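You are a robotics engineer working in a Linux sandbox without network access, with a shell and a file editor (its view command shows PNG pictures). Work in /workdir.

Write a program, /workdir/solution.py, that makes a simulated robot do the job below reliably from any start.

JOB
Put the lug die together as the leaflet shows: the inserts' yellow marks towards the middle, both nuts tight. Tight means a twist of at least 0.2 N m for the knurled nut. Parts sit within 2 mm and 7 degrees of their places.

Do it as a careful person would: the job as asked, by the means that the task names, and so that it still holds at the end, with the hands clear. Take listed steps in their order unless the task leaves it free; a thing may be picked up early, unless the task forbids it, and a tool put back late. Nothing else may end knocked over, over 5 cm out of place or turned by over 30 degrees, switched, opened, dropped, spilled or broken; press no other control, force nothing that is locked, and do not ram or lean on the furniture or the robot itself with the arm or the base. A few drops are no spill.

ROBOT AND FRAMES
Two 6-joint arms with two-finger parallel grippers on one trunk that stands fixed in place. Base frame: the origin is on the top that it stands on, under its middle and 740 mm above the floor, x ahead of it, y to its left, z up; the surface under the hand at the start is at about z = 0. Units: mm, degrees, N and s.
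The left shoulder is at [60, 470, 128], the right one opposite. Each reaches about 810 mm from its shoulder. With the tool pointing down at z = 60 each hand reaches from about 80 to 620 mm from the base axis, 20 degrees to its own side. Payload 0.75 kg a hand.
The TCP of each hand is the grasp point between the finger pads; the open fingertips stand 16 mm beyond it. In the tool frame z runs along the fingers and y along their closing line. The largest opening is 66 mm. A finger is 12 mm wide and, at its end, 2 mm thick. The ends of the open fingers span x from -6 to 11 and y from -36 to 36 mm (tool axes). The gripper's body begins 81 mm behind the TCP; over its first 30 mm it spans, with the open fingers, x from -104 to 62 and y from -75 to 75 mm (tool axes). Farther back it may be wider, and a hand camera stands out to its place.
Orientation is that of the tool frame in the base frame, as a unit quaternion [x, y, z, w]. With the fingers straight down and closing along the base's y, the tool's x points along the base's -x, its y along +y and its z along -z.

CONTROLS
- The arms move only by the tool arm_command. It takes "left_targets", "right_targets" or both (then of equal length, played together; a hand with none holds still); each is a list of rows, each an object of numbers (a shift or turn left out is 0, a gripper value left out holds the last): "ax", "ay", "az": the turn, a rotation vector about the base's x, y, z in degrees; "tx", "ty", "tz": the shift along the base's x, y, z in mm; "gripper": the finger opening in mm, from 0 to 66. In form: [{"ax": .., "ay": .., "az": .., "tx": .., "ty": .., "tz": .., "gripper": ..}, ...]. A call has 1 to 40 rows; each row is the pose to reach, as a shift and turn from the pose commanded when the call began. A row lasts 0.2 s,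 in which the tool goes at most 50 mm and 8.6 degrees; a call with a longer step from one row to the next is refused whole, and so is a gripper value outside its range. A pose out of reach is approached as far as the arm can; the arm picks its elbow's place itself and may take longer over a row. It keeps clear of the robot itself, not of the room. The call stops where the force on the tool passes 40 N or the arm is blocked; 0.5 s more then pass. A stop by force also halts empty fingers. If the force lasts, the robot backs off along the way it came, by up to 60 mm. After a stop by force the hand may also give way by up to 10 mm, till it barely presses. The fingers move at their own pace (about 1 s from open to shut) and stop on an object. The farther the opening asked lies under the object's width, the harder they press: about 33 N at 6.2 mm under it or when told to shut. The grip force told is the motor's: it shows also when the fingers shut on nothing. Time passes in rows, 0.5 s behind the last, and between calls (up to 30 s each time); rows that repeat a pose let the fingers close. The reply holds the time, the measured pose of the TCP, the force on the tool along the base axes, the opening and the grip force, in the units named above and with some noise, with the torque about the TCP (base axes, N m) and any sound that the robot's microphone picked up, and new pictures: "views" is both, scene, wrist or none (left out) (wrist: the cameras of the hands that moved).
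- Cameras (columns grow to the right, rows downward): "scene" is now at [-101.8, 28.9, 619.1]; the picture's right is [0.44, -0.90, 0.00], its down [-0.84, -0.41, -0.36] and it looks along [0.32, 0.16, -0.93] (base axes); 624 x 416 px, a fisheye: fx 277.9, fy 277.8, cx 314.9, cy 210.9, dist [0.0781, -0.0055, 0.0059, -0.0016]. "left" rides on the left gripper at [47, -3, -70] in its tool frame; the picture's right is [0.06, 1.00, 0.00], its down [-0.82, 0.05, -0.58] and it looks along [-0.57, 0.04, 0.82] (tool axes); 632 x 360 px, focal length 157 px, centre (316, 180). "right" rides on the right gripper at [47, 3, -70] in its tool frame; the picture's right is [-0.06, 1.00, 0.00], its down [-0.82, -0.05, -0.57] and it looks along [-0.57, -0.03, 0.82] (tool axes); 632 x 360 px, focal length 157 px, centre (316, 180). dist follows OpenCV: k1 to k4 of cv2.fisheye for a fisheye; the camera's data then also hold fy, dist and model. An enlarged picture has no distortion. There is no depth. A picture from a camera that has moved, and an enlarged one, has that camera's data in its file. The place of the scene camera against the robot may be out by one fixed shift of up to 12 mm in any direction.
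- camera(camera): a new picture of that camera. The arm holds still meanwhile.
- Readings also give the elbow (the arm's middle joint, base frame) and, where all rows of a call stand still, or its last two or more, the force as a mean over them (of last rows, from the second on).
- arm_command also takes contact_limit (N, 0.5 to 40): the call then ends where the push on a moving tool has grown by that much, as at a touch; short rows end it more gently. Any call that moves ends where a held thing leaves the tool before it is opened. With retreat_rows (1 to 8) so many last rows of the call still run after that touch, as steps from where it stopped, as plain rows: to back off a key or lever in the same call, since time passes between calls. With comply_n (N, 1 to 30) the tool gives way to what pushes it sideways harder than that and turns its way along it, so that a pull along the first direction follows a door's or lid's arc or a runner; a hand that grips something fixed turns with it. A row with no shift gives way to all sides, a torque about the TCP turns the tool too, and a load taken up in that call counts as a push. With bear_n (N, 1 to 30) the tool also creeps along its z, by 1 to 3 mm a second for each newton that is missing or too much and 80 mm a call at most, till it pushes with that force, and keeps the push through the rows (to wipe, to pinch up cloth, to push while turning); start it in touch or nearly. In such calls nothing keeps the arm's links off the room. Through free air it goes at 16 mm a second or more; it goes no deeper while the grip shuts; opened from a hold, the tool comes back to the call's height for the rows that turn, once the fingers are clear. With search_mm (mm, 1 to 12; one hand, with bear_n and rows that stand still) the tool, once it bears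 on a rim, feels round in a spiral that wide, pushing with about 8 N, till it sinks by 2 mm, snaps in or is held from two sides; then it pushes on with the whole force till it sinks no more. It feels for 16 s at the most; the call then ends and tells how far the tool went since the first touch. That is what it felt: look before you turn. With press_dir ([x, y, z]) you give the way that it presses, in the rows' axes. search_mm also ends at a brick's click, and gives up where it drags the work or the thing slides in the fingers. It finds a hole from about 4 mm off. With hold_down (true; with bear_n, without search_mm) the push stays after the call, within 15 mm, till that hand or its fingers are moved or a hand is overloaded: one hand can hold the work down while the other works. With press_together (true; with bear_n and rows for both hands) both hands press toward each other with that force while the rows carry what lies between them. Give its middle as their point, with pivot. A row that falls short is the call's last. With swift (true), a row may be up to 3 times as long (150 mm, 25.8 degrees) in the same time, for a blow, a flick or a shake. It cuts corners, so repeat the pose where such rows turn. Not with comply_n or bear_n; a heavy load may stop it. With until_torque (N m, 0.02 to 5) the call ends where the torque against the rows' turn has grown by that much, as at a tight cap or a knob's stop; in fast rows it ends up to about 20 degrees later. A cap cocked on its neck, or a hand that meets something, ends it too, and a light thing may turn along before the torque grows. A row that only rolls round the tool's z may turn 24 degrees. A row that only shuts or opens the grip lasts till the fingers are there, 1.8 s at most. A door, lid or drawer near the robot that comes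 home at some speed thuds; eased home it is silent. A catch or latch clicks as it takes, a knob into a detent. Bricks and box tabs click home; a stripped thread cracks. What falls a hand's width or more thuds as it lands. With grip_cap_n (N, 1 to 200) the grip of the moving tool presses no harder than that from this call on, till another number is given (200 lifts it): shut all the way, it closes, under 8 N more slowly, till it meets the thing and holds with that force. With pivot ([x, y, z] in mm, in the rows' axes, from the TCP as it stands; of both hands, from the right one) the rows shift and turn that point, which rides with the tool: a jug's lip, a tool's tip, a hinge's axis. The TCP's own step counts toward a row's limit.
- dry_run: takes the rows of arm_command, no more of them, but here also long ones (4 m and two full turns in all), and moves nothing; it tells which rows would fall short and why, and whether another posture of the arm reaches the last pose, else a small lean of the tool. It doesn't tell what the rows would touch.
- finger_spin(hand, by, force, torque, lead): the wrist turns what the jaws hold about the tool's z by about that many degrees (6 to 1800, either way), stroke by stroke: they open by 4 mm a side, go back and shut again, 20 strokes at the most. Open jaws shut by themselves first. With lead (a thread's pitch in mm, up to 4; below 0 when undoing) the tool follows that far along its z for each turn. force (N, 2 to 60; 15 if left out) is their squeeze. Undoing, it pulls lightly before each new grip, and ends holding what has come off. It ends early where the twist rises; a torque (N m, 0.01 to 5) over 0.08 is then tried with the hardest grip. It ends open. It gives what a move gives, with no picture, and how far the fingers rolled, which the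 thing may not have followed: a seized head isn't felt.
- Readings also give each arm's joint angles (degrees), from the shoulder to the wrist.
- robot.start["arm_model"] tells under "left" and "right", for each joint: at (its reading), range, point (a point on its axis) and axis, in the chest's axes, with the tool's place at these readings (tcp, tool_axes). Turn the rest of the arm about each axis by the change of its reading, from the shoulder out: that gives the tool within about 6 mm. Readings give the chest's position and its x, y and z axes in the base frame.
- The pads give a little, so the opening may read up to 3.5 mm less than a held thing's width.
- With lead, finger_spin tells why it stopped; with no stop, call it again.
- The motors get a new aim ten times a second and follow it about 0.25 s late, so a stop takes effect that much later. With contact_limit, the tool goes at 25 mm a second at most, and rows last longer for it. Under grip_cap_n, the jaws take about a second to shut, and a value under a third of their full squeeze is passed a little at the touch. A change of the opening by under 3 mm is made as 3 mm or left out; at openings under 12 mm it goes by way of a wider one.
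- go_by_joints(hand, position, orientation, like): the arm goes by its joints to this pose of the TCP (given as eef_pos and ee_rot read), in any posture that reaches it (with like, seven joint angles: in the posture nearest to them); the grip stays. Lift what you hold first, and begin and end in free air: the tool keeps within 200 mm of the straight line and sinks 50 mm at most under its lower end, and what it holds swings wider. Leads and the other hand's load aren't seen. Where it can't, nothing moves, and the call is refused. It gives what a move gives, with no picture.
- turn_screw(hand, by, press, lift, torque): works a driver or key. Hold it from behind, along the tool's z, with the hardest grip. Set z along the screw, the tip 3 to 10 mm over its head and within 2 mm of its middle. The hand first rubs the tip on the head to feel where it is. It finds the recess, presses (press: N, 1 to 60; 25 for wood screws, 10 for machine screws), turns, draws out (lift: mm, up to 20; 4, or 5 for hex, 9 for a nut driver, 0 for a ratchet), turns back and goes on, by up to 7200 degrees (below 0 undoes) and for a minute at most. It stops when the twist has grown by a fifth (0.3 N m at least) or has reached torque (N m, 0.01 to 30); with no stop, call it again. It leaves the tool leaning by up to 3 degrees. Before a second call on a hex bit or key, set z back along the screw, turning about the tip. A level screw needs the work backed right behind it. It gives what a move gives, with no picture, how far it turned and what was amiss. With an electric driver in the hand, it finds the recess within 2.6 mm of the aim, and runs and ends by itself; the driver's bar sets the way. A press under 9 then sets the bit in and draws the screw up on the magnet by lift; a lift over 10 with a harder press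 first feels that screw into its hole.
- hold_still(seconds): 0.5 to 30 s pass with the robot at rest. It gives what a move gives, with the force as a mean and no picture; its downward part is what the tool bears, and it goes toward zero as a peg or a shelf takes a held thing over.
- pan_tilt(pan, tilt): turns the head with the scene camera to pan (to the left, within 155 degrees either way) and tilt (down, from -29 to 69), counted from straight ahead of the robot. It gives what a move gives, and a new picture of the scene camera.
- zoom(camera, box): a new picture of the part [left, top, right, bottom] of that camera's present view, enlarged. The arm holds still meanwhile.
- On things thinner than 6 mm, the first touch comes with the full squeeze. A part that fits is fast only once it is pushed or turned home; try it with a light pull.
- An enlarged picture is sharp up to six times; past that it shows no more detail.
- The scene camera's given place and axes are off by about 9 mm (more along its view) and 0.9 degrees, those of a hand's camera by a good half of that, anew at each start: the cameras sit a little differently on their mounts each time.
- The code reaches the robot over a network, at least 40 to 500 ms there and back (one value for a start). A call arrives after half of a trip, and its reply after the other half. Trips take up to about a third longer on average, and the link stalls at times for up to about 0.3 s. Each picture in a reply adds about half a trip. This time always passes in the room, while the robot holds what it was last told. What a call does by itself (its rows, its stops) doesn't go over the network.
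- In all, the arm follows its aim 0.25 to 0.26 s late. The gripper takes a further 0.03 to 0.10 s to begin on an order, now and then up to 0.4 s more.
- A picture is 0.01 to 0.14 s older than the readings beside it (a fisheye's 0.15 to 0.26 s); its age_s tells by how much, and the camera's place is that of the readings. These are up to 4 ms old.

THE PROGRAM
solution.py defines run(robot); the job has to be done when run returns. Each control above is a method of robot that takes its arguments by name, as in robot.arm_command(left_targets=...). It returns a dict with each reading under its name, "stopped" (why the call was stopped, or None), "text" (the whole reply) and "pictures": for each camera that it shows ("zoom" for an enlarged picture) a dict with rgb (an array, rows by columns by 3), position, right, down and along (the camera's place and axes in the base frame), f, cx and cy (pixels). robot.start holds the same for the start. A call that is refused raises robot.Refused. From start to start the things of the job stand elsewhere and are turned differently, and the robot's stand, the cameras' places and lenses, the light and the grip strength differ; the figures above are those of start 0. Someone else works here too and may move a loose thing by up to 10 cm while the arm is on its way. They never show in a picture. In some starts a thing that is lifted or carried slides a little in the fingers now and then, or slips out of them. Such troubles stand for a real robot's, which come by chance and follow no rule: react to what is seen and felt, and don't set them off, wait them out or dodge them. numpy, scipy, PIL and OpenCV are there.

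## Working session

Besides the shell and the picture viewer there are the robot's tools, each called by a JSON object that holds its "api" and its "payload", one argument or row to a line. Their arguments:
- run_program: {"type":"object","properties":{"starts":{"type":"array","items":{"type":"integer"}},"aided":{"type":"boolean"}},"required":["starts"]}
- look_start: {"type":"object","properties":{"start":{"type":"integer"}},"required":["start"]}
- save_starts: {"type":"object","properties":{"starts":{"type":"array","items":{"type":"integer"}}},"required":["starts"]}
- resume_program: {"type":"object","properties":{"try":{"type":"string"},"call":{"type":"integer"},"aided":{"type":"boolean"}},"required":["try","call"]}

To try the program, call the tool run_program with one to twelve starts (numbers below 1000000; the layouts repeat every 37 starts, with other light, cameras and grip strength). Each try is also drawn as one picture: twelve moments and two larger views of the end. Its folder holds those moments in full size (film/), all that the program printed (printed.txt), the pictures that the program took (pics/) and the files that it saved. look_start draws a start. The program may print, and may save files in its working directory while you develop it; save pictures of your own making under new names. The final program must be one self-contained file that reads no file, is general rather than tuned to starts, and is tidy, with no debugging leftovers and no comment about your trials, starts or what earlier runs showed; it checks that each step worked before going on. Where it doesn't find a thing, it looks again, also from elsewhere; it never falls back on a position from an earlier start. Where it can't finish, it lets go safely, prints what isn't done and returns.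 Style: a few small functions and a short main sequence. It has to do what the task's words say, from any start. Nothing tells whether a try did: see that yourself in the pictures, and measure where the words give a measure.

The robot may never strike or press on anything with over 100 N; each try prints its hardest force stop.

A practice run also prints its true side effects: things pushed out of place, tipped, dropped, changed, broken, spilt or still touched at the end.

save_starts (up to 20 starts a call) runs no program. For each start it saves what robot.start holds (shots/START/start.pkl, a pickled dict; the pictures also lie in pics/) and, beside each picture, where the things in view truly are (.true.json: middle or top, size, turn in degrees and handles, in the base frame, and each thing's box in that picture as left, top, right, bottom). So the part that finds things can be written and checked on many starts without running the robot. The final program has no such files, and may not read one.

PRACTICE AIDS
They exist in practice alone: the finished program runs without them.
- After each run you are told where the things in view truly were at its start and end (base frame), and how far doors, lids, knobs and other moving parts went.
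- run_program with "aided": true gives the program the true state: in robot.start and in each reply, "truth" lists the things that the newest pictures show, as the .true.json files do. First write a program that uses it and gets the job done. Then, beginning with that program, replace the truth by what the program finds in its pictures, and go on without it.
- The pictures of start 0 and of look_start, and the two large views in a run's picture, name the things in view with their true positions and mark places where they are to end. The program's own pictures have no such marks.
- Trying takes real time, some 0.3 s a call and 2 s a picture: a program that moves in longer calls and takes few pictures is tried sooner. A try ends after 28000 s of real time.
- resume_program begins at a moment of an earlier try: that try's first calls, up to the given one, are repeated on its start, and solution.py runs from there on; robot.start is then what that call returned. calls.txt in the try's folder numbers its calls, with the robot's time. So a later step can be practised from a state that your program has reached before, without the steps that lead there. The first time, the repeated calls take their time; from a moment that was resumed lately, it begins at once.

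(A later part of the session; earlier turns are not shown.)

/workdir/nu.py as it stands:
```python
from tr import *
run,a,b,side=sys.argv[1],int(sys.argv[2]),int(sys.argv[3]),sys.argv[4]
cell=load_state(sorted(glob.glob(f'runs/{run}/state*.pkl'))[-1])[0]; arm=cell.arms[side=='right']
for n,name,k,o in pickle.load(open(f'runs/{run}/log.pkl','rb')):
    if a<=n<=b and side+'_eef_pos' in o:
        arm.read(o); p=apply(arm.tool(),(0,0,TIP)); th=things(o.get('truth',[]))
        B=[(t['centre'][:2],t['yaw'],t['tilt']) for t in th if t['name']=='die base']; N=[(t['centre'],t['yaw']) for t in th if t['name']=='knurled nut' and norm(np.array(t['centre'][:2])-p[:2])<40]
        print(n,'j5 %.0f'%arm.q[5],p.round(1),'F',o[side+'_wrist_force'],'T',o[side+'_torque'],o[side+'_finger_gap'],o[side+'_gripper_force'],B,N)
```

```bash
cd /workdir && sed -n 1,270p src/e_job.py
```

```text
# ---------------------------------------------------------------- the job

STUD_TIP, STUD_SHOULDER = 86, 65
THREAD_START, NUT_SEATED = 76, 67   # heights of a nut's underside
TIGHT = .35                         # N m beyond the wrist's friction


@dataclass
class Seat:
    name: str
    place: np.ndarray     # in the base's frame
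    ledges: tuple         # heights of the part's underside at which it can catch on the die, highest first
    guide: 'Seat' = None  # the seat of the part that has the holes for it
    drop: float = 0       # from how far over its place it is let go; nought: when it rests
    part: Thing = None

    @property
    def gates(self):
        return np.array(self.ledges) - self.place[2, 3]


def leaflet_steps():
    ejector = Seat('ejector plate', at(z=BASE_TOP), (51,))
    holder = Seat('holder plate', at(z=51), (STUD_TIP, STUD_SHOULDER))
    runner = Seat('runner block', at(z=51 + POCKET), (65,), holder)
    inserts = [Seat('insert', at(yaw=yaw) @ at(-26.5, 0, 51 + POCKET), (74,), holder) for yaw in HALF_TURN]
    return [*[Seat('rail', at(63 * s, 0, BASE_TOP), (STUD_TIP, STUD_SHOULDER)) for s in BOTH], ejector,
            *[Seat('ejector pin', at(x, y, 20), (27,), ejector, 2) for x, y in PIN_PLACES],
            *[Seat('spring', at(40.5 * s, 0, 27), (51,), drop=16) for s in BOTH], holder, runner, *inserts,
            Seat('sprue cone', at(z=64), (74,), runner, 2),
            *[Seat('core pin', insert.place @ at(0, 4.4, 4), (71,), insert, 2) for insert in inserts],
            *[Seat('washer', at(63 * s, 0, 65), (STUD_TIP,), drop=11) for s in BOTH],
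            *[Seat('nut', at(63 * s, 0, THREAD_START), (STUD_TIP,)) for s in BOTH]]


LOOSE = (10, 10, 1.2, .3, .3, 5)
AWKWARD = 20   # the cost beyond which a pose is no good for fine work


class Cell:
    """The robot and what it knows of the table."""

    def __init__(self, robot):
        self.robot, self.arms = robot, [Arm(robot, side) for side in ('left', 'right')]
        self.things, self.head_error, self.out = [], None, list(self.arms)
        self.standing = [shape.points() for shape in ROBOT]

    @property
    def fixtures(self):
        return np.vstack(self.standing)

    def named(self, name):
        stock = [guest for thing in self.things if thing.name in STOCK for guest in thing.guests]
        return [thing for thing in self.things + stock if thing.name == name]

    @property
    def base(self):
        for thing in self.named('die base'):
            return thing
        raise Trouble('the die base is not in sight')

    def obstacles(self, near, but=None):
        points = [apply(part.pose, part.kind.shape.points()) for thing in self.things
                  for part in [thing, *thing.guests] if part is not but]
        points = np.vstack([self.fixtures, *points])
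        return points[norm(points[:, :2] - near[:2, 3], axis=1) < 260]

    def park(self, keep=None):
        for arm in self.out:
            if arm is not keep:
                arm.travel(at(330, 450 * arm.sign, 260) @ DOWN, self.fixtures)
        self.out = [keep] if keep else []

    def look_round(self):
        """The leaflet and the things on the mat; the head turns for another look while any are missing."""
        die = next((thing for thing in self.named('die base') if thing.guests), None)
        taken = [part.name for part in ([die, *die.guests] if die else []) + [arm.load[0] for arm in self.arms if arm.load]]
        wanted, maps = {name: kind.count - taken.count(name) for name, kind in KINDS.items() if kind.face}, []
        for pan in (0, 12, -12):
            with suppress(Trouble):
                view = photograph_table(self.robot, pan)
                if self.head_error is None:
                    self.head_error = head_camera_error(view, read_table(view, wanted)[1])
                view.pose = self.head_error @ view.pose
                maps.append(read_table(view, wanted, die))
                if len(maps[-1][1]) == sum(wanted.values()) + bool(die):
                    break
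        if not maps:
            raise Trouble('the leaflet or the die is not in sight')
        return max(maps, key=lambda found: len(found[1]))

    def survey(self):
        self.park()
        leaflet, things = self.look_round()
        for k, thing in enumerate(things):
            for known in self.named(thing.name) if thing.name in STOCK else ():
                known.place, things[k] = thing.place, known
        self.things = things
        self.standing = [shape.points() for shape in ROBOT + [
            LEAFLET.moved(leaflet), WALL.moved(at(leaflet[0, 3] + BEHIND_LEAFLET)), WALL.moved(at(300, LEFT_WALL, 0, 90))]]

    def vantages(self, arm, point, distance):
        """Poses of the empty hand from which its camera sees the point."""
        points = self.obstacles(at(*point))
        poses = [at(*point, yaw) @ frame(turn=lean) @ DOWN @ frame((5, 0, -distance))
                 for yaw in range(0, 360, 30) for lean in ((0, 0, 0), (28, 0, 0), (-28, 0, 0), (0, 28, 0), (0, -28, 0))]
        return [pose for pose in poses if min(arm.slack(pose), arm.slack(raised(pose, 30))) > 10
                and arm.body(66).distance(apply(inv(pose), points)) > 22]

    def calibrate(self, arm):
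        """Fits the arm's errors to views of one large part from well spread postures."""
        self.park(arm)
        for thing in self.things:
            points, poses = self.obstacles(thing.pose), self.vantages(arm, thing.pose[:3, 3] + (0, 0, 30), 125)
            if len(poses) > 15:
                break
        insights = [arm.insight(arm.joints(pose)) for pose in poses]
        known, sightings, misses = np.diag(1 / ERROR_DOUBT ** 2), [], 0
        while len(sightings) < 8 and misses < 4 and poses:
            first = not sightings
            k = np.argmax([arm.body(66).distance(apply(inv(pose), points)) - 100 * pose[2, 2] for pose in poses] if first
                          else [np.linalg.slogdet(known + insight)[1] for insight in insights])
            arm.travel(raised(poses.pop(k), 30 * first), self.fixtures, gripper=66)
            insight, reach = insights.pop(k), (45, 35, 25)[min(2, len(sightings))]
            view = arm.look(apply(thing.pose, thing.shape.points()), reach * .5)
            pose, met = view.find(thing.shape, thing.pose, (15, 15, 15, 4, 4, 6), reach, .8)
            misses = 0 if met > .7 else misses + 1
            if not misses:
                known += insight
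                sightings.append((arm.q, inv(view.pose) @ pose))
                arm.learn(sightings, thing.pose)
        if len(sightings) < 8 or arm.misfit(arm.error, sightings, thing.pose).std() > 2.5:
            arm.error = np.zeros(15)
            raise Trouble(f'the {arm.side} arm cannot be calibrated')

    # ------------------------------------------------------------ choosing how to take hold

    def best_turn(self, arm, part, pose, grasp, points, mass):
        """The cost and pose of the best of the part's equal turns for handling it there."""
        body, options = PALM + fingers(opening(part.kind)), [(np.inf, pose)]
        for turn in part.kind.turns:
            tool = pose @ at(yaw=turn) @ grasp
            slack = min(arm.slack(tool), arm.slack(raised(tool, hover(part.kind))))
            if slack > 0:
                above = points[points[:, 2] > apply(tool, (PAD, 0, TIP))[2] - 1]
                room, q = body.distance(apply(inv(tool), above)), arm.joints(tool)
                if room > .3:
                    stretch, strain = max(0, norm(arm.stretch(raised(tool, 40))) - 520), max(0, arm.strain(q, mass) - EASY)
                    cost = (14 / min(room, 12) + 20 / min(slack + 2, 30) + stretch ** 2 / 250 + 25 * strain ** 2
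                            + abs(q[5]) / 300)
                    options.append((cost, pose @ at(yaw=turn)))
        return min(options, key=lambda option: option[0])

    def plan(self, part, pose):
        """The best (cost, arm, grasp, part's turned pose) for moving the part to pose."""
        here, there = self.obstacles(part.pose, part), self.obstacles(pose, part)
        best = (np.inf, None, None, None)
        for (lean, grasp), arm in product(grasps(part), self.arms):
            if abs(lean) / 5 + 3 < best[0]:
                cost, source = self.best_turn(arm, part, part.pose, grasp, here, part.kind.mass / 2)
                more = self.best_turn(arm, part, pose, grasp, there, part.kind.mass)[0] if cost < best[0] else np.inf
                if more < AWKWARD and cost + more + abs(lean) / 5 < best[0]:
                    best = cost + more + abs(lean) / 5, arm, grasp, source
        return best

    def free_spots(self, part, onward=None):
        """Poses for the part on the mat between the arms, from which it can be brought to onward."""
        taken = np.zeros((1200, 1200), 'u1')
        for points in [apply(thing.pose, thing.shape.points()) for thing in self.things if thing is not part] + self.standing:
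            hull = cv2.convexHull((points[:, :2] + 600).astype('i4'))
            cv2.polylines(cv2.fillConvexPoly(taken, hull, 1), [hull], True, 1, 24)
        outline = part.kind.shape.points()
        places = sorted(product(range(70, 400, 15), range(-240, 241, 15)), key=lambda xy: np.hypot(xy[0] - 60, abs(xy[1]) + 470))
        for (x, y), yaw in product(places, (0,) if part.kind.turns is ROUND else (0, 90, 30, 120, 60, 150)):
            spot = at(x, y, 0, yaw)
            columns, rows, _ = (apply(spot, outline) + 600).astype(int).T
            if not taken[rows, columns].any() and (onward is None or self.plan(Thing(part.name, spot), onward)[1]):
                yield spot

    # ------------------------------------------------------------ looking

    def locate(self, arm, thing, near=None):
        """Looks at a thing on the mat (near: only round this point); gives its pose and the view."""
        points = apply(thing.pose, thing.shape.points())
        if near is not None:
            shown = apply(thing.pose, arm.sight(arm.q).visible(thing.shape, thing.pose)[0])
            order = np.argsort(norm(shown - near, axis=1))
            points = shown[order[:max(250, len(order) // 2)]] if len(shown) else points
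        fits = []
        for reach, yaws, enough in ((5, (0,), .55), (20, range(-9, 10, 3), .42)):
            view = arm.look(points, reach + 2)
            fits.append((*view.fit(thing.shape, thing.pose, LOOSE, reach, yaws), view))
            pose, met, view = max(fits, key=lambda fit: fit[1])
            if met > enough:
                thing.place = level(pose)
                return pose, view
        raise Trouble(f'the {thing.name} is not where it was')

    def locate_guest(self, view, host_pose, part, sigma):
        """Refines where a part sits in its host, in a view of the host."""
        others = sum((g.kind.shape.moved(g.place) for g in part.host.guests if g is not part), part.host.kind.shape)
        blockers, view.blockers = view.blockers, view.blockers + [(others, host_pose)]
        pose, met = view.fit(part.kind.shape, host_pose @ part.place, sigma)
        view.blockers = blockers
        return inv(host_pose) @ pose, met

    def check_hold(self, arm):
        """Looks at how the part lies in the fingers, allowing for it to have slid or swung."""
        part, held = arm.load
        if not arm.grips(part):
            raise Trouble(f'the {part.name} has slipped out')
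        tool, pads = arm.tool(), at(PAD, 0, TIP - 4)
        view = arm.look(apply(tool @ held, part.kind.shape.points()), 6)
        view.blockers = [(fingers(part.kind.width + 1.5, .4), tool)]
        fits = []
        for slide, swing in product((0, 2, 4, 6, 9, -2, -4), (0, 4, -4, 9, -9)):
            guess = tool @ pads @ frame(turn=(0, swing, 0)) @ inv(pads) @ held @ at(z=-slide)
            sigma = (1, .7, 1, .3, 2, .4) if slide or swing else (1, .7, .4, .3, 1, .4)
            pose, met = view.fit(part.kind.shape, guess, sigma)
            aside = norm(untwist(inv(guess) @ pose)[:2])
            fits.append((met - .08 * bool(slide or swing) - .008 * (abs(slide) + abs(swing)) - .03 * aside ** 2, pose))
        arm.load = part, inv(tool) @ max(fits, key=lambda fit: fit[0])[1]

    # ------------------------------------------------------------ handling

    def pick(self, arm, part, grasp, source):
        self.park(arm)
        kind, turn = part.kind, inv(part.pose) @ source
        arm.travel(raised(source @ grasp, hover(kind)), self.fixtures, gripper=opening(kind))
        pose, view = self.locate(arm, part.host or part, part.pose[:3, 3] if part.host else None)
        if part.host:
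            pose = pose @ self.locate_guest(view, pose, part, (.4, .4, .2, .4, .4, 1))[0]
        goal = pose @ turn @ grasp
        arm.move(raised(goal, hover(kind) - 6))
        if arm.sink(goal) > 4:
            raise Trouble(f'the fingers do not get round the {part.name}')
        arm.grip(0)
        if not arm.grips(part):
            raise Trouble(f'the {part.name} was not gripped')
        x, _, z = apply(inv(arm.tool()), pose[:3, 3])
        lean = untwist(inv(arm.tool()) @ goal)[4]
        held = frame(turn=(0, lean, 0)) @ inv(grasp)
        held[:3, 3] = x, 0, z
        (part.host.guests if part.host else self.things).remove(part)
        arm.load = part, held
        if arm.strain(arm.q, arm.mass) > STRAINED:
            return arm.heave()
        arm.lift(hover(kind))

    def viewpoint(self, arm, goal, seat):
        """A tool pose over the die from which enough of it shows past the held part."""
        base, points = self.base, self.obstacles(goal)
        poses = [raised(goal, seat.gates[0] + 14)]
        high = raised(poses[0], STUD_TIP - seat.ledges[0])
        poses += [frame(goal[:3, :2] @ shift * (1, 1, 0)) @ high
                  for shift in ((-35, 0), (0, 60), (0, -60), (-70, 0), (0, 90), (0, -90))]
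        poses = poses[:1] + [pose for pose in poses[1:]
                             if arm.slack(pose) > 0 and arm.strain(arm.joints(pose), arm.mass) < STRAINED
                             and arm.body().distance(apply(inv(pose), points)) > 6]
        counts = [len(arm.sight(arm.joints(pose)).visible(base.shape, base.pose)[0]) for pose in poses]
        return next(pose for pose, count in zip(poses, counts) if count >= min(250, .8 * max(counts)))

    def aim_at(self, arm, seat, turn):
        """Looks at the held part and the die; gives the tool's pose with the part in its seat."""
        arm.travel(self.viewpoint(arm, self.base.pose @ seat.place @ turn @ inv(arm.load[1]), seat), self.fixtures)
        self.check_hold(arm)
        pose, view = self.locate(arm, self.base, apply(self.base.pose, seat.place[:3, 3]))
        place = seat.place
        if seat.guide:
            guide = seat.guide.part
```

```bash
cd /workdir && sed -n 271,520p src/e_job.py; cat src/z_dev.py; cat mk.sh ed.py
```

```text
            guide.place = level(self.locate_guest(view, pose, guide, (.4, .4, .05, .05, .05, .5))[0], guide.place[2, 3])
            place = guide.place @ inv(seat.guide.place) @ place
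        return pose @ place @ turn @ inv(arm.load[1])

    def put_in(self, arm, seat, turn):
        for offset in (0, 0), (0, 0), (1, 0), (-1, 0), (0, .8), (0, -.8), (1.8, 0), (-1.8, 0):
            goal = self.aim_at(arm, seat, turn) @ at(*offset)
            arm.move(raised(goal, max(seat.gates[0] + 12, arm.miss(goal)[2])))
            if work_in(arm, goal, seat):
                break
            arm.move(raised(goal, seat.gates[0] + 14))
        else:
            raise Trouble(f'the {seat.name} does not go in')
        part = seat.part = arm.load[0]
        part.host, part.place = self.base, seat.place
        self.base.guests.append(part)
        let_go(arm)

    def shows_seated(self, arm, seat):
        pose, view = self.locate(arm, self.base, apply(self.base.pose, seat.place[:3, 3]))
        place, met = self.locate_guest(view, pose, seat.part, (1, 1, 1, 1, 1, 2))
        off = between(seat.place, place)
        return met > .47 and norm(off[:3]) < 2.6 and norm(off[3:5]) < 6

    def is_seated(self, seat):
        """Looks whether the part is in its seat: from where the hand is, and in doubt from elsewhere."""
        if self.out and self.shows_seated(self.out[0], seat):
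            return True
        point = apply(self.base.pose, seat.place[:3, 3])
        arm, poses = max(((arm, self.vantages(arm, point, 85)) for arm in self.arms), key=lambda pair: len(pair[1]))
        self.park(arm)
        for pose in poses[::len(poses) // 4 + 1]:
            arm.travel(pose, self.fixtures, gripper=66)
            if self.shows_seated(arm, seat):
                return True
        return False

    def put_down(self, arm, onward=None):
        """Sets the held part on the mat, where it can be picked up again."""
        part, held = arm.load
        for spot in self.free_spots(part, onward):
            cost, pose = self.best_turn(arm, part, spot, inv(held), self.obstacles(spot), arm.mass)
            if cost < AWKWARD:
                goal = pose @ inv(held)
                arm.travel(raised(goal, hover(part.kind)), self.fixtures)
                arm.sink(goal, -9, (2,))
                part.host, part.place = None, level(arm.tool() @ held)
                self.things.append(part)
                return let_go(arm)
        raise Trouble(f'there is no place to set the {part.name} down')

    def fetch(self, name, pose):
        """Picks up the part that is easiest to bring to pose, if need be by way of the mat; gives the arm."""
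        parts = sorted(self.named(name), key=lambda part: norm(part.pose[:3, 3] - pose[:3, 3]))
        if not parts:
            raise Trouble(f'no {name} is in sight')
        (_, arm, *how), part = min(((self.plan(part, pose), part) for part in parts[:2]), key=lambda pair: pair[0][0])
        for spot in () if arm else self.free_spots(part, pose):
            _, arm, *how = self.plan(part, spot)
            if arm:
                break
        if not arm:
            raise Trouble(f'the {name} cannot be brought to the die')
        self.pick(arm, part, *how)
        return arm

    def bring(self, seat):
        pose = self.base.pose @ raised(seat.place, seat.drop)
        for _ in range(3):
            arm = next((arm for arm in self.arms if arm.load), None) or self.fetch(seat.name, pose)
            self.park(arm)
            part, held = arm.load
            cost, target = self.best_turn(arm, part, pose, inv(held), self.obstacles(pose), arm.mass)
            if cost < AWKWARD + 10:
                return self.put_in(arm, seat, inv(pose) @ target)
            self.put_down(arm, pose)
        raise Trouble(f'the {seat.name} cannot be brought to the die')

    def fill(self, seat):
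        if not seat.part:
            self.bring(seat)
        if not self.is_seated(seat):
            self.base.guests.remove(seat.part)
            seat.part = None
            raise Trouble(f'the {seat.name} has not stayed in its place')

    # ------------------------------------------------------------ tightening

    def free_arc(self, arm, nut, grip):
        """The longest run of the last joint's angles at which the open hand round the nut touches nothing."""
        if norm(arm.stretch(raised(grip, 50))) > 600 or arm.elbow_room(arm.joints(raised(grip, 50))) < 0:
            return []
        q, points, hand = arm.joints(grip), self.obstacles(grip, nut), arm.body(opening(nut.kind))
        arcs = groupby(range(-160 * arm.sign, 161 * arm.sign, 10 * arm.sign),
                       lambda angle: hand.distance(apply(inv(arm.tool(np.r_[q[:5], angle])), points)) > 4)
        return max((list(arc)[::-1] for free, arc in arcs if free), key=len, default=[])

    def tighten(self, seat):
        """Runs the nut down in strokes until it takes the twist."""
        nut, over = seat.part, at(*seat.place[:2, 3], NUT_SEATED + 13.5) @ DOWN @ at(z=-TIP)
        arcs = {arm: self.free_arc(arm, nut, self.base.pose @ over) for arm in self.arms}
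        arm = max(arcs, key=lambda arm: min(len(arcs[arm]), 25) * 20 - norm(arm.stretch(nut.pose @ DOWN)))
        if len(arcs[arm]) < 5:
            raise Trouble('there is no room to turn the nut')
        first, *_, last = arcs[arm]
        self.park(arm)
        arm.travel(raised(rolled(arm, self.base.pose @ over, first), 46), self.fixtures, gripper=opening(nut.kind))
        grip = rolled(arm, self.locate(arm, self.base, nut.pose[:3, 3])[0] @ over, first)
        arm.move(raised(grip, 36))
        arm.sink(grip)
        friction = []
        for _ in range(4500 // abs(last - first)):
            for _ in range(3):
                if norm(arm.miss(grip)) > 1.2:
                    arm.move(grip)
            arm.grip(0)
            if not arm.grips(nut):
                raise Trouble('the nut was not gripped')
            arm.nudge((0, 0, -5))
            tight = stroke(arm, last, friction)
            arm.nudge((0, 0, 5))
            arm.grip(opening(nut.kind))
            if tight:
                break
            arm.roll(first)
        else:
            raise Trouble('the nut does not get tight')
        arm.lift(46)
        nut.place = seat.place = at(*seat.place[:2, 3], NUT_SEATED)
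        if not self.is_seated(seat):
            raise Trouble('the nut is not down on its washer')

    # ------------------------------------------------------------ troubles

    def recover(self):
        """Lifts the hands clear, notes what has slipped out of them, and maps the table anew."""
        for arm in self.out:
            if arm.load:
                arm.grip(0)
                part = arm.load[0]
                if not arm.grips(part):
                    arm.load = None
                    if part.host:
                        part.host.guests.append(part)  # it may have dropped back into its hole
            if not arm.load:
                arm.grip(min(66, arm.gap + 10))
            arm.lift(40)
        self.survey()

    def attempt(self, step, *details):
        for tries_left in (4, 3, 2, 1, 0):
            try:
                if tries_left < 4:
                    self.recover()
                return step(*details)
            except Exception:
                if not tries_left:
                    raise

    def leave(self):
        """Sets down what is still held and takes the hands clear."""
        for arm in self.arms:
            if arm.load:
                self.put_down(arm)
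        self.park()


def opening(kind):
    return min(66., max(13., kind.width + 10.))


def hover(kind):
    """How far the hand rises from a grip for the fingertips to be well over the part."""
    return kind.shape.points()[:, 2].max() - kind.tips + 24


def grasps(part):
    """The ways to hold a part, as (lean about the closing line, tool pose in the part's frame)."""
    for lean, spin in product((0, 15, -15, 30, -30), HALF_TURN if part.kind.turns is ONE_WAY else ONE_WAY):
        lift = 5.5 * abs(np.sin(np.radians(lean))) * (part.kind.tips > 0)
        yield lean, at(z=part.kind.tips + lift, yaw=spin) @ frame(turn=(0, lean, 0)) @ DOWN @ at(-PAD, 0, -TIP)


def work_in(arm, goal, seat):
    """Lowers the load into its seat, rubbing it about where it is held up; tells whether it has got home."""
    home = min(seat.gates[0] - 3.5, seat.drop + 4.5) if seat.drop else 3.5
    for radius in (2, 2, 3, 3, 2, 0):
        height = arm.sink(goal, seat.drop or -6, seat.gates)
        if height < home or seat.drop or not radius:
            return height < home
        arm.rub(radius)


def let_go(arm):
    """Opens the fingers and lifts them clear."""
    kind, arm.load = arm.load[0].kind, None
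    arm.grip(opening(kind))
    arm.lift(hover(kind))


def rolled(arm, pose, angle):
    """The pose turned about its z so that the last joint stands at this angle."""
    return arm.tool(np.r_[arm.joints(pose)[:5], angle])


def stroke(arm, last, friction):
    """Turns the gripped nut on, in small steps once it bears; tells whether it is tight."""
    while abs(last - arm.q[5]) > 8:
        if not arm.roll(last, 12, until_torque=.12):
            friction.append(arm.torque)
            return False
        for step in range(10):
            if abs(last - arm.q[5]) < 8 or arm.roll(arm.q[5] - 5 * arm.sign):
                break
            twist_now = arm.torque - np.median(friction or [.1])
            if twist_now > TIGHT or step == 9 and twist_now > .25:
                return True
            if step > 2 and twist_now < .08:
                break
    return False


def run(robot):
    cell, seats = Cell(robot), leaflet_steps()
    steps = [('find the parts', cell.survey),
             *[(f'calibrate the {arm.side} arm', cell.calibrate, arm) for arm in cell.arms],
             *[(f'put in the {seat.name}', cell.fill, seat) for seat in seats],
             *[('tighten the nut', cell.tighten, seat) for seat in seats[-2:]]]
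    try:
        while steps:
            cell.attempt(*steps[0][1:])
            steps.pop(0)
    except Exception as trouble:
        print(f'Stopped: {trouble}. Not done:', '; '.join(step[0] for step in steps))
    try:
        cell.attempt(cell.leave)
    except Exception as trouble:
        print(f'The hands are not clear: {trouble}')


# ================================================================ development hooks
import os, pickle, sys, time, traceback, json
np.set_printoptions(precision=2, suppress=True, linewidth=200)
class Rec:
    def __init__(s, robot):
        s.r, s.start, s.Refused, s.n, s.log, s.last, s.real = robot, robot.start, robot.Refused, 0, [], {}, 0
    def __getattr__(s, name):
        f = getattr(s.r, name)
        def g(**k):
            t = time.time(); o = f(**k); s.n += 1; s.real += time.time() - t; s.last.update(o)
            if 'sound' in o.get('text', '') or o.get('stopped') and 'search_mm' not in k:
                P('  !!', name, o.get('stopped'), [l for l in o['text'].split('\n') if 'sound' in l])
            if 'truth' in o and o.get('pictures'): s.truth = o['truth']
            if s.n % 50 == 0: pickle.dump(s.log, open('log.pkl', 'wb'))
            s.log.append((s.n, name, k, {a: b for a, b in o.items() if a not in ('pictures', 'text')}))
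            return o
        return g
R = None; NF = [0]; TAG = ['']
def P(*a):
    with open('dev.txt', 'a') as f: print(f'[{R.n}]', *a, file=f)
def draw(view, items):
    im = view.rgb[..., ::-1].copy()
    for k, (shape, T) in enumerate(items):
        for p in view.visible(shape, T)[1]: cv2.circle(im, tuple(np.round(p * 8).astype(int).tolist()), 4, [(255, 0, 255), (0, 255, 0)][k], -1, cv2.LINE_AA, 3)
    return im
_fit = View.fit; HOLD = []
def fit(s, shape, prior, sigma, reach=0, yaws=(0,)):
    pose, met = _fit(s, shape, prior, sigma, reach, yaws)
    if s.rgb.shape[0] < 400:
        who = sys._getframe(1).f_code.co_name
        if who == 'check_hold':
            HOLD.append((met, s, shape, prior, sigma, pose)); return pose, met
        NF[0] += 1; name = f'fits/{R.n:04d}_{NF[0]:03d}_{who}'
        os.makedirs('fits', exist_ok=True); cv2.imwrite(name + '.jpg', draw(s, [(shape, pose)]))
        if who != 'find': P(f'  fit {NF[0]} {who} met {met:.2f} n {len(s.visible(shape, pose)[0])} f {s.f:.0f}', untwist(inv(prior) @ pose))
        pickle.dump((R.n, s.f, s.centre, s.pose, [(b.__dict__, p) for b, p in s.blockers], shape.__dict__, prior, sigma, reach, yaws, pose, met), open(name + '.pkl', 'wb'))
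        cv2.imwrite(f'fits/{R.n:04d}.png', s.rgb[..., ::-1])
    return pose, met
View.fit = fit
def wrap(owner, name, after=None, before=None):
    f = getattr(owner, name) if owner else globals()[name]
    def g(*a, **k):
        n = R.n
        if before: before(*a, **k)
        o = f(*a, **k)
        if after: after(o, R.n - n, *a, **k)
        return o
    setattr(owner, name, g) if owner else globals().__setitem__(name, g)
def miss(arm, goal): return np.r_[arm.miss(goal), between(goal, arm.tool())[3:]]
GOAL = [None]; TRAIL = []
def sink_before(arm, goal, *a): GOAL[0] = goal; TRAIL.clear()
def sink_after(o, n, arm, goal, floor=0, gates=(0,)):
    gate = gates[0]
    near = [m for m in TRAIL if abs(m[2] - gate) < 2.2]
    P(f'  sink {o:.2f} in {n}', miss(arm, goal), 'F', R.last[arm.side + '_wrist_force'], 'gate', ' '.join('%.1f@%.1f' % (norm(m[:2]), m[2] - gate) for m in near) if arm.load else '')
wrap(Arm, 'sink', sink_after, sink_before)
wrap(Arm, 'nudge', lambda o, n, arm, *a: GOAL[0] is not None and TRAIL.append(arm.miss(GOAL[0])))
wrap(Arm, 'heave', lambda o, n, arm: P('  heave', arm.q), lambda arm: P('  heave from', arm.q, arm.strain(arm.q, arm.mass)))
wrap(Arm, 'rub', lambda o, n, arm, r: P(f'  rub {r}', miss(arm, GOAL[0]), 'F', R.last[arm.side + '_wrist_force']))
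wrap(Cell, 'put_down', None, lambda *a: P('PUTDOWN'))
wrap(Arm, 'grip', lambda o, n, arm, gap: P('  grip', gap, '->', arm.gap))
wrap(Arm, 'learn', lambda o, n, arm, s, p: len(s) > 7 and P('  learn', arm.error, 'rms %.2f' % arm.misfit(arm.error, s, p)[:-15].std()))
wrap(Cell, 'pick', None, lambda c, arm, part, grasp, source: P('PICK', arm.side, part.name, untwist(source)[[0, 1, 5]], 'lean %.0f' % np.degrees(np.arcsin(grasp[0, 2])), 'q', arm.joints(source @ grasp).round(), 'st %.0f' % norm(arm.stretch(source @ grasp))))
wrap(Cell, 'put_in', None, lambda c, arm, seat, turn: P('PUT', seat.name, seat.place[:3, 3], 'turn %.0f' % untwist(turn)[5]))
wrap(Cell, 'survey', lambda o, n, c: P('SURVEY', len(c.things), [(t.name[:3], *untwist(t.pose)[[0, 1, 5]].round().astype(int).tolist()) for t in c.things]))
def held_note(o, n, cell, arm):
    met, s, shape, prior, sigma, pose = HOLD[0]; got = arm.tool() @ arm.load[1]
    best = max(HOLD, key=lambda h: h[0]); chosen = min(HOLD, key=lambda h: norm(h[5] - got)); NF[0] += 1; name = f'fits/{R.n:04d}_{NF[0]:03d}_hold'
    P(f'  hold {NF[0]} met {met:.2f} best {best[0]:.2f}', 'SLID' if chosen is not HOLD[0] else '', untwist(inv(prior) @ got), 'gap', arm.gap)
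    cv2.imwrite(name + '.jpg', draw(s, [(shape, got)])); cv2.imwrite(f'fits/{R.n:04d}.png', s.rgb[..., ::-1])
    pickle.dump((R.n, s.f, s.centre, s.pose, [(b.__dict__, p) for b, p in s.blockers], shape.__dict__, prior, sigma, 0, (0,), got, met), open(name + '.pkl', 'wb'))
    HOLD.clear()
wrap(Cell, 'check_hold', held_note)
wrap(Arm, 'roll', lambda o, n, arm, *a, **k: P('  roll %.0f T %.2f' % (arm.q[5], arm.torque), apply(arm.tool(), (0, 0, TIP))))
wrap(Cell, 'shows_seated', lambda o, *a: o or P('NOT SEATED'), lambda *a: P('CHECK'))
wrap(Cell, 'recover', None, lambda *a: P('RECOVER'))
def noisy(name):
    f = getattr(Cell, name)
    def g(*a):
        try: return f(*a)
        except Exception as e: P('TROUBLE', name, type(e).__name__, str(e)[:200], '' if isinstance(e, Trouble) else traceback.format_exc()[-600:]); raise
    setattr(Cell, name, g)
for name in ('fill', 'tighten', 'calibrate', 'recover', 'survey'): noisy(name)
_pt = photograph_table
def photograph_table(robot, pan):
    view = _pt(robot, pan); cv2.imwrite(f'map{R.n:04d}.png', view.rgb[..., ::-1]); pickle.dump((view.f, view.centre, view.pose), open(f'map{R.n:04d}.pkl', 'wb')); return view
def save(cell, seats, k):
    start = {a: b for a, b in cell.robot.start.items()}
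    robot = cell.robot; cell.robot = None
    for a in cell.arms: a.robot = None
    import io
    class Pk(pickle.Pickler):
        def persistent_id(s, o):
            if isinstance(o, Kind): return ('kind', next(n for n in KINDS if KINDS[n] is o))
            if isinstance(o, type) and o.__name__ in ('Cell', 'Arm', 'Thing', 'Seat', 'Shape'): return ('cls', o.__name__)
    with open(f'state{k:02d}.pkl', 'wb') as f: Pk(f).dump((cell, seats, k, robot.start, R.n))
    cell.robot = robot
    for a in cell.arms: a.robot = robot
def restore(path):
    class Up(pickle.Unpickler):
        def persistent_load(s, p): return KINDS[p[1]] if p[0] == 'kind' else globals()[p[1]]
    cell, seats, k, R.start, R.n = Up(open(path, 'rb')).load()
    cell.robot = R
    for a in cell.arms: a.robot = R
    for seat, new in zip(seats, leaflet_steps()): seat.ledges, seat.drop = new.ledges, new.drop
    return cell, seats, k
def run(robot):
    global R
    R = Rec(robot); t0 = time.time()
    try:
        if 'experiment' in globals(): experiment(R); pickle.dump(R.log, open('log.pkl', 'wb')); return
        if RESUME: cell, seats, first = restore(RESUME)
        else:
            cell, seats, first = Cell(R), leaflet_steps(), 0
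            cell.attempt(cell.survey)
            for arm in cell.arms if LAST else (): cell.attempt(cell.calibrate, arm)
        steps = [(cell.fill, seat) for seat in seats] + [(cell.tighten, seat) for seat in seats[-2:]]
        for k in range(first, min(LAST, len(steps))):
            save(cell, seats, k); P(f'===== STEP {k} {steps[k][1].name} real {time.time() - t0:.0f} robot {R.real:.0f} sim {R.last.get("time_s")}')
            cell.attempt(*steps[k])
        save(cell, seats, LAST); P('end of steps'); cell.park()
    except Exception:
        P(traceback.format_exc()[-700:]); print(traceback.format_exc()[-200:])
        with suppress(Exception): cell.attempt(cell.leave)
    pickle.dump(R.log, open('log.pkl', 'wb'))
#!/bin/bash
# usage: mk.sh LAST [RESUME_STATE]
cd /workdir; cat src/[a-e]_*.py src/z_dev.py > solution.py
echo "LAST = ${1:-99}" >> solution.py; echo "RESUME = '${2:+/workdir/runs/$2}'" >> solution.py
python3 -c "import ast;ast.parse(open('solution.py').read())" && wc -l solution.py
def rep(path, old, new, count=1):
    s = open(path).read()
    assert s.count(old) >= 1, (path, old)
    assert count != 1 or s.count(old) == 1, ('many', path, old)
    open(path, 'w').write(s.replace(old, new))
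def sub(path, start, end, new):
    s = open(path).read(); a = s.index(start); b = s.index(end, a + 1) if end else len(s)
    open(path, 'w').write(s[:a] + new + s[b:])
A, B, C, D, E, Z = ['/workdir/src/' + n + '.py' for n in ('a_geometry', 'b_parts', 'c_vision', 'd_arm', 'e_job', 'z_dev')]
```

```bash
cd /workdir && python3 nu.py 031_start45 1120 1146 left | cut -c1-260; grep -n "STEP 2[12]" runs/031_start45/dev.txt; cat tr.py
```

```text
1120 j5 160 [107.3  36.2  80. ] F [-1.8, 7.9, -3.1] T [-0.19, -0.09, -0.04] 37.4 0.0 [([116.0, -27.0], -82.0, 0)] [([108.0, 35.0, 81.0], 47.0)]
1121 j5 160 [107.6  36.1  80.2] F [-0.6, 1.7, 0.5] T [0.19, 0.14, -0.01] 25.7 27.3 [([116.0, -27.0], -82.0, 0)] [([108.0, 35.0, 81.0], 47.0)]
1122 j5 160 [107.6  35.8  80.1] F [-0.2, 0.9, 9.5] T [0.3, 0.06, 0.01] 25.5 26.8 [([116.0, -27.0], -82.0, 0)] [([108.0, 35.0, 81.0], 45.0)]
1123 j5 -160 [107.8  36.   78.4] F [-2.4, 5.2, 1.4] T [-0.08, -0.01, 0.07] 25.5 26.6 [([116.0, -27.0], -82.0, 0)] [([108.0, 35.0, 80.0], 83.0)]
1124 j5 -160 [107.7  36.   78.4] F [-0.9, 6.3, -4.3] T [-0.28, -0.11, -0.01] 25.5 26.4 [([116.0, -27.0], -82.0, 0)] [([108.0, 35.0, 80.0], 83.0)]
1125 j5 -160 [107.8  36.3  78.5] F [0.0, 2.5, -1.2] T [-0.21, -0.03, 0.01] 37.4 0.1 [([116.0, -27.0], -82.0, 0)] [([108.0, 35.0, 80.0], 83.0)]
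1126 j5 160 [106.8  36.5  81.4] F [-1.0, 10.8, -2.2] T [-0.21, -0.09, -0.07] 37.4 0.1 [([116.0, -27.0], -82.0, 0)] [([108.0, 35.0, 80.0], 83.0)]
1127 j5 160 [107.   36.   79.4] F [0.0, -0.7, 0.1] T [0.23, -0.01, -0.02] 37.4 0.1 [([116.0, -27.0], -82.0, 0)] [([108.0, 35.0, 80.0], 83.0)]
1128 j5 160 [107.7  35.9  79.4] F [-0.3, -1.8, 0.1] T [0.19, -0.04, 0.04] 25.7 27.2 [([116.0, -27.0], -82.0, 0)] [([108.0, 35.0, 80.0], 82.0)]
1129 j5 160 [107.7  35.8  79.3] F [0.2, -2.5, 9.5] T [0.32, -0.04, -0.01] 25.5 27.1 [([116.0, -27.0], -82.0, 0)] [([108.0, 35.0, 80.0], 82.0)]
1130 j5 -66 [107.6  35.8  78.2] F [0.8, -1.5, 2.9] T [0.01, 0.06, -0.36] 25.7 26.7 [([116.0, -27.0], -82.0, 0)] [([108.0, 35.0, 79.0], -151.0)]
1131 j5 -69 [107.5  35.9  78.2] F [-0.5, 2.2, -0.4] T [-0.19, -0.03, 0.19] 25.5 27.2 [([116.0, -27.0], -82.0, 0)] [([108.0, 35.0, 79.0], -151.0)]
1132 j5 -73 [108.   36.2  78.1] F [0.0, -0.9, -0.1] T [0.02, 0.12, 0.35] 25.5 26.4 [([116.0, -27.0], -82.0, 0)] [([108.0, 35.0, 79.0], -151.0)]
1133 j5 -78 [109.2  36.7  78.3] F [-0.3, 4.1, -0.3] T [0.01, -0.03, 0.33] 26.0 27.2 [([116.0, -27.0], -82.0, 0)] [([108.0, 35.0, 79.0], -151.0)]
1134 j5 -83 [110.1  36.9  78.2] F [1.1, 1.2, 0.3] T [0.27, 0.04, 0.29] 26.3 27.3 [([116.0, -27.0], -82.0, 0)] [([108.0, 35.0, 79.0], -152.0)]
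1135 j5 -88 [111.7  36.6  78.2] F [3.5, -4.4, 4.6] T [0.24, 0.03, 0.15] 25.7 27.1 [([116.0, -27.0], -82.0, 0)] [([108.0, 35.0, 79.0], -152.0)]
1136 j5 -94 [113.1  36.1  78.1] F [4.0, -4.4, 0.1] T [0.32, -0.08, 0.11] 25.2 26.9 [([116.0, -27.0], -82.0, 0)] [([108.0, 35.0, 79.0], -152.0)]
1137 j5 -112 [118.2  32.8  78.3] F [2.0, 0.7, -0.1] T [-0.34, -0.03, -0.17] 22.4 27.0 [([116.0, -27.0], -82.0, 0)] [([108.0, 35.0, 79.0], -152.0)]
1138 j5 -116 [118.8  31.8  78.6] F [1.9, -5.2, 0.2] T [0.24, -0.01, 0.1] 21.3 27.5 [([116.0, -27.0], -82.0, 0)] [([108.0, 35.0, 79.0], -152.0)]
1139 j5 -121 [119.5  30.6  78.6] F [1.9, -8.8, 0.0] T [0.2, -0.06, 0.11] 20.3 27.1 [([116.0, -27.0], -82.0, 0)] [([108.0, 35.0, 79.0], -152.0)]
1140 j5 -125 [119.9  29.8  78.7] F [3.7, -8.7, -0.8] T [0.16, -0.01, 0.28] 20.0 26.9 [([116.0, -27.0], -82.0, 0)] [([108.0, 35.0, 79.0], -152.0)]
1141 j5 -130 [124.4  27.9  80.6] F [1.3, -6.3, 2.2] T [0.25, -0.05, -0.05] 0.0 18.8 [([116.0, -27.0], -82.0, 0)] [([107.0, 35.0, 79.0], -151.0)]
1142 j5 -159 [125.9  27.8  81.1] F [0.2, 0.8, -0.6] T [-0.11, -0.09, -0.01] 0.0 18.6 [([116.0, -27.0], -82.0, 0)] [([107.0, 35.0, 79.0], -151.0)]
1143 j5 -160 [125.7  29.3  82.2] F [1.4, 4.2, -3.3] T [-0.26, -0.04, 0.0] 0.0 18.9 [([116.0, -27.0], -82.0, 0)] [([107.0, 35.0, 79.0], -151.0)]
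1144 j5 -160 [133.   29.9  83.3] F [4.5, -4.3, 2.1] T [0.18, 0.07, 0.06] 36.4 0.0 [([116.0, -27.0], -82.0, 0)] [([107.0, 35.0, 79.0], -151.0)]
1145 j5 -24 [135.4  44.6  83.3] F [-0.9, 4.5, -1.3] T [-0.18, -0.05, -0.01] 36.9 0.1 [([115.0, -31.0], -81.0, 0)] [([106.0, 31.0, 79.0], -151.0)]
1146 j5 -130 [129.4  36.   80.4] F [7.9, -7.7, -11.1] T [0.08, -0.14, 0.46] 38.7 4.6 [([115.0, -31.0], -81.0, 0)] [([106.0, 31.0, 79.0], -151.0)]
from off import *
import re
NAMES={'rail':'spacer rail','spring':'return spring','insert':'cavity insert','nut':'knurled nut'}
def truths(run):
    return {n:o['truth'] for n,name,k,o in pickle.load(open(f'runs/{run}/log.pkl','rb')) if o.get('truth')}
def things(t):
    if isinstance(t,dict): t=t.get('things',t)
    return t
def seated(run):
    T=truths(run); L=open(f'runs/{run}/dev.txt').read().split('\n'); seats=leaflet_steps(); seats+=seats[-2:]; base=None; out=[]
    for i,l in enumerate(L):
        m=re.search(r'STEP (\d+)',l)
        if m: k=int(m[1]); feels=0; aims=0
        feels_=('  feel' in l); 
        if feels_: feels+=1
        if '  hold' in l: aims+=1
        if 'CHECK' in l:
            g=next((x for x in L[i:i+5] if 'locate_guest' in x),None)
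            if not g: continue
            n=int(g[1:g.index(']')]); th=things(T.get(n,[]))
            b=[t for m in sorted(T) if m<=n for t in things(T[m]) if t['name']=='die base'][-1]
            B=at(*b['centre'][:2],0,b['yaw']); s=seats[k]; best=None
            for flip in (0,180):
                pass
            c=[(t,apply(inv(B),t['centre'])) for t in th if t['name']==NAMES.get(s.name,s.name)]
            c=[(min(norm(p[:2]-f*s.place[:2,3]) for f in BOTH),t,p) for t,p in c]
            c=[x for x in c if x[0]<14]
            out.append((k,s.name,aims,feels,[(round(d,1),t['centre'][2],t['tilt']) for d,t,p in c],g[g.index('met'):]))
    return out
if __name__=='__main__':
    for run in sys.argv[2:]:
        for r in seated(run):
            if re.search(sys.argv[1],r[1]): print(run[4:],*r)
```

```bash
cd /workdir && python3 nu.py 031_start44 1144 1163 right | cut -c1-230; ls runs/031_start45 | head -30; cat runs/031_start45/printed.txt | cut -c1-400 | head -30
```

```text
1144 j5 -160 [271.3 -50.   77.9] F [1.1, 1.0, 1.3] T [-0.18, 0.03, 0.0] 25.9 25.7 [([207.0, -53.0], 2.0, 0)] []
1145 j5 -160 [271.6 -49.6  77.6] F [2.8, 4.8, 11.4] T [-0.31, 0.08, 0.07] 25.5 25.6 [([207.0, -53.0], 2.0, 0)] []
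1146 j5 67 [267.9 -50.6  76.5] F [-3.2, -2.8, 0.1] T [0.05, 0.03, -0.15] 25.5 25.9 [([207.0, -53.0], 2.0, 0)] []
1147 j5 70 [268.  -50.5  76.5] F [-2.0, -3.8, 0.2] T [0.13, -0.04, 0.28] 25.5 26.4 [([207.0, -53.0], 2.0, 0)] []
1148 j5 75 [267.1 -50.1  76.3] F [-0.1, 2.2, 0.1] T [-0.17, 0.14, 0.22] 25.9 25.6 [([207.0, -53.0], 2.0, 0)] []
1149 j5 81 [265.9 -49.2  76.5] F [-3.9, -1.4, 0.0] T [-0.16, 0.08, 0.11] 25.2 25.7 [([207.0, -53.0], 2.0, 0)] []
1150 j5 85 [265.1 -48.2  76.4] F [-5.6, -1.9, 0.7] T [-0.13, 0.06, 0.13] 24.8 26.1 [([207.0, -53.0], 2.0, 0)] []
1151 j5 90 [264.4 -47.5  76.4] F [-3.8, 1.7, 0.2] T [-0.28, 0.03, 0.24] 24.4 25.8 [([207.0, -53.0], 2.0, 0)] []
1152 j5 95 [263.4 -46.1  76.4] F [-2.1, 2.9, -0.7] T [-0.15, 0.23, 0.15] 24.1 25.5 [([207.0, -53.0], 2.0, 0)] []
1153 j5 100 [263.1 -45.2  76.4] F [-3.0, 3.2, 0.2] T [-0.18, 0.09, 0.19] 24.1 25.8 [([207.0, -53.0], 2.0, 0)] []
1154 j5 106 [263.  -44.3  76.5] F [-5.1, 2.2, -1.6] T [0.04, 0.01, -0.01] 22.6 25.8 [([207.0, -54.0], 2.0, 0)] []
1155 j5 120 [264.3 -42.1  77.5] F [1.4, 2.3, 2.7] T [-0.09, 0.06, 0.02] 0.0 20.8 [([209.0, -59.0], -1.0, 0)] []
1156 j5 124 [264.1 -41.9  77.4] F [0.7, 0.6, 0.0] T [0.01, -0.08, 0.04] 0.0 20.0 [([209.0, -59.0], -1.0, 0)] []
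1157 j5 129 [263.9 -42.   77.4] F [1.0, -0.3, -0.2] T [0.15, -0.04, 0.01] 0.0 20.3 [([209.0, -59.0], -1.0, 0)] []
1158 j5 134 [263.7 -41.8  77.4] F [1.1, 1.3, 0.3] T [0.02, 0.03, 0.02] 0.0 20.4 [([209.0, -59.0], -1.0, 0)] []
1159 j5 139 [263.8 -41.7  77.5] F [1.3, 0.4, -0.5] T [-0.07, -0.05, 0.04] 0.0 20.5 [([209.0, -59.0], -1.0, 0)] []
1160 j5 160 [264.9 -39.6  78.1] F [-0.4, -1.8, -4.1] T [0.23, -0.17, 0.1] 0.0 19.9 [([209.0, -59.0], -1.0, 0)] []
1161 j5 160 [263.1 -41.6  79.4] F [-1.9, -1.5, -3.2] T [0.16, -0.18, 0.01] 0.0 20.5 [([209.0, -59.0], -1.0, 0)] []
1162 j5 160 [257.8 -39.   79.9] F [0.1, 7.5, 0.1] T [-0.15, 0.15, 0.04] 36.6 0.1 [([209.0, -59.0], -1.0, 0)] []
1163 j5 -159 [260.8 -44.9  86.8] F [-5.8, -9.7, 1.8] T [0.03, -0.09, -0.23] 37.4 1.4 [([223.0, -47.0], 6.0, 0)] []
calls.txt
dev.txt
film
film.png
fits
log.pkl
map0019.pkl
map0019.png
map1170.pkl
map1170.png
map1239.pkl
map1239.png
map1304.pkl
map1304.png
map1362.pkl
map1362.png
pics
printed.txt
solution.py
state00.pkl
state01.pkl
state02.pkl
state03.pkl
state04.pkl
state05.pkl
state06.pkl
state07.pkl
state08.pkl
state09.pkl
state10.pkl
n.py", line 1420, in g
    try: return f(*a)
                ~^^^^
  File "solution.py", line 1218, in tighten
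    raise Trouble('the nut was not gripped')
<run_path>.Trouble: the nut was not gripped
```

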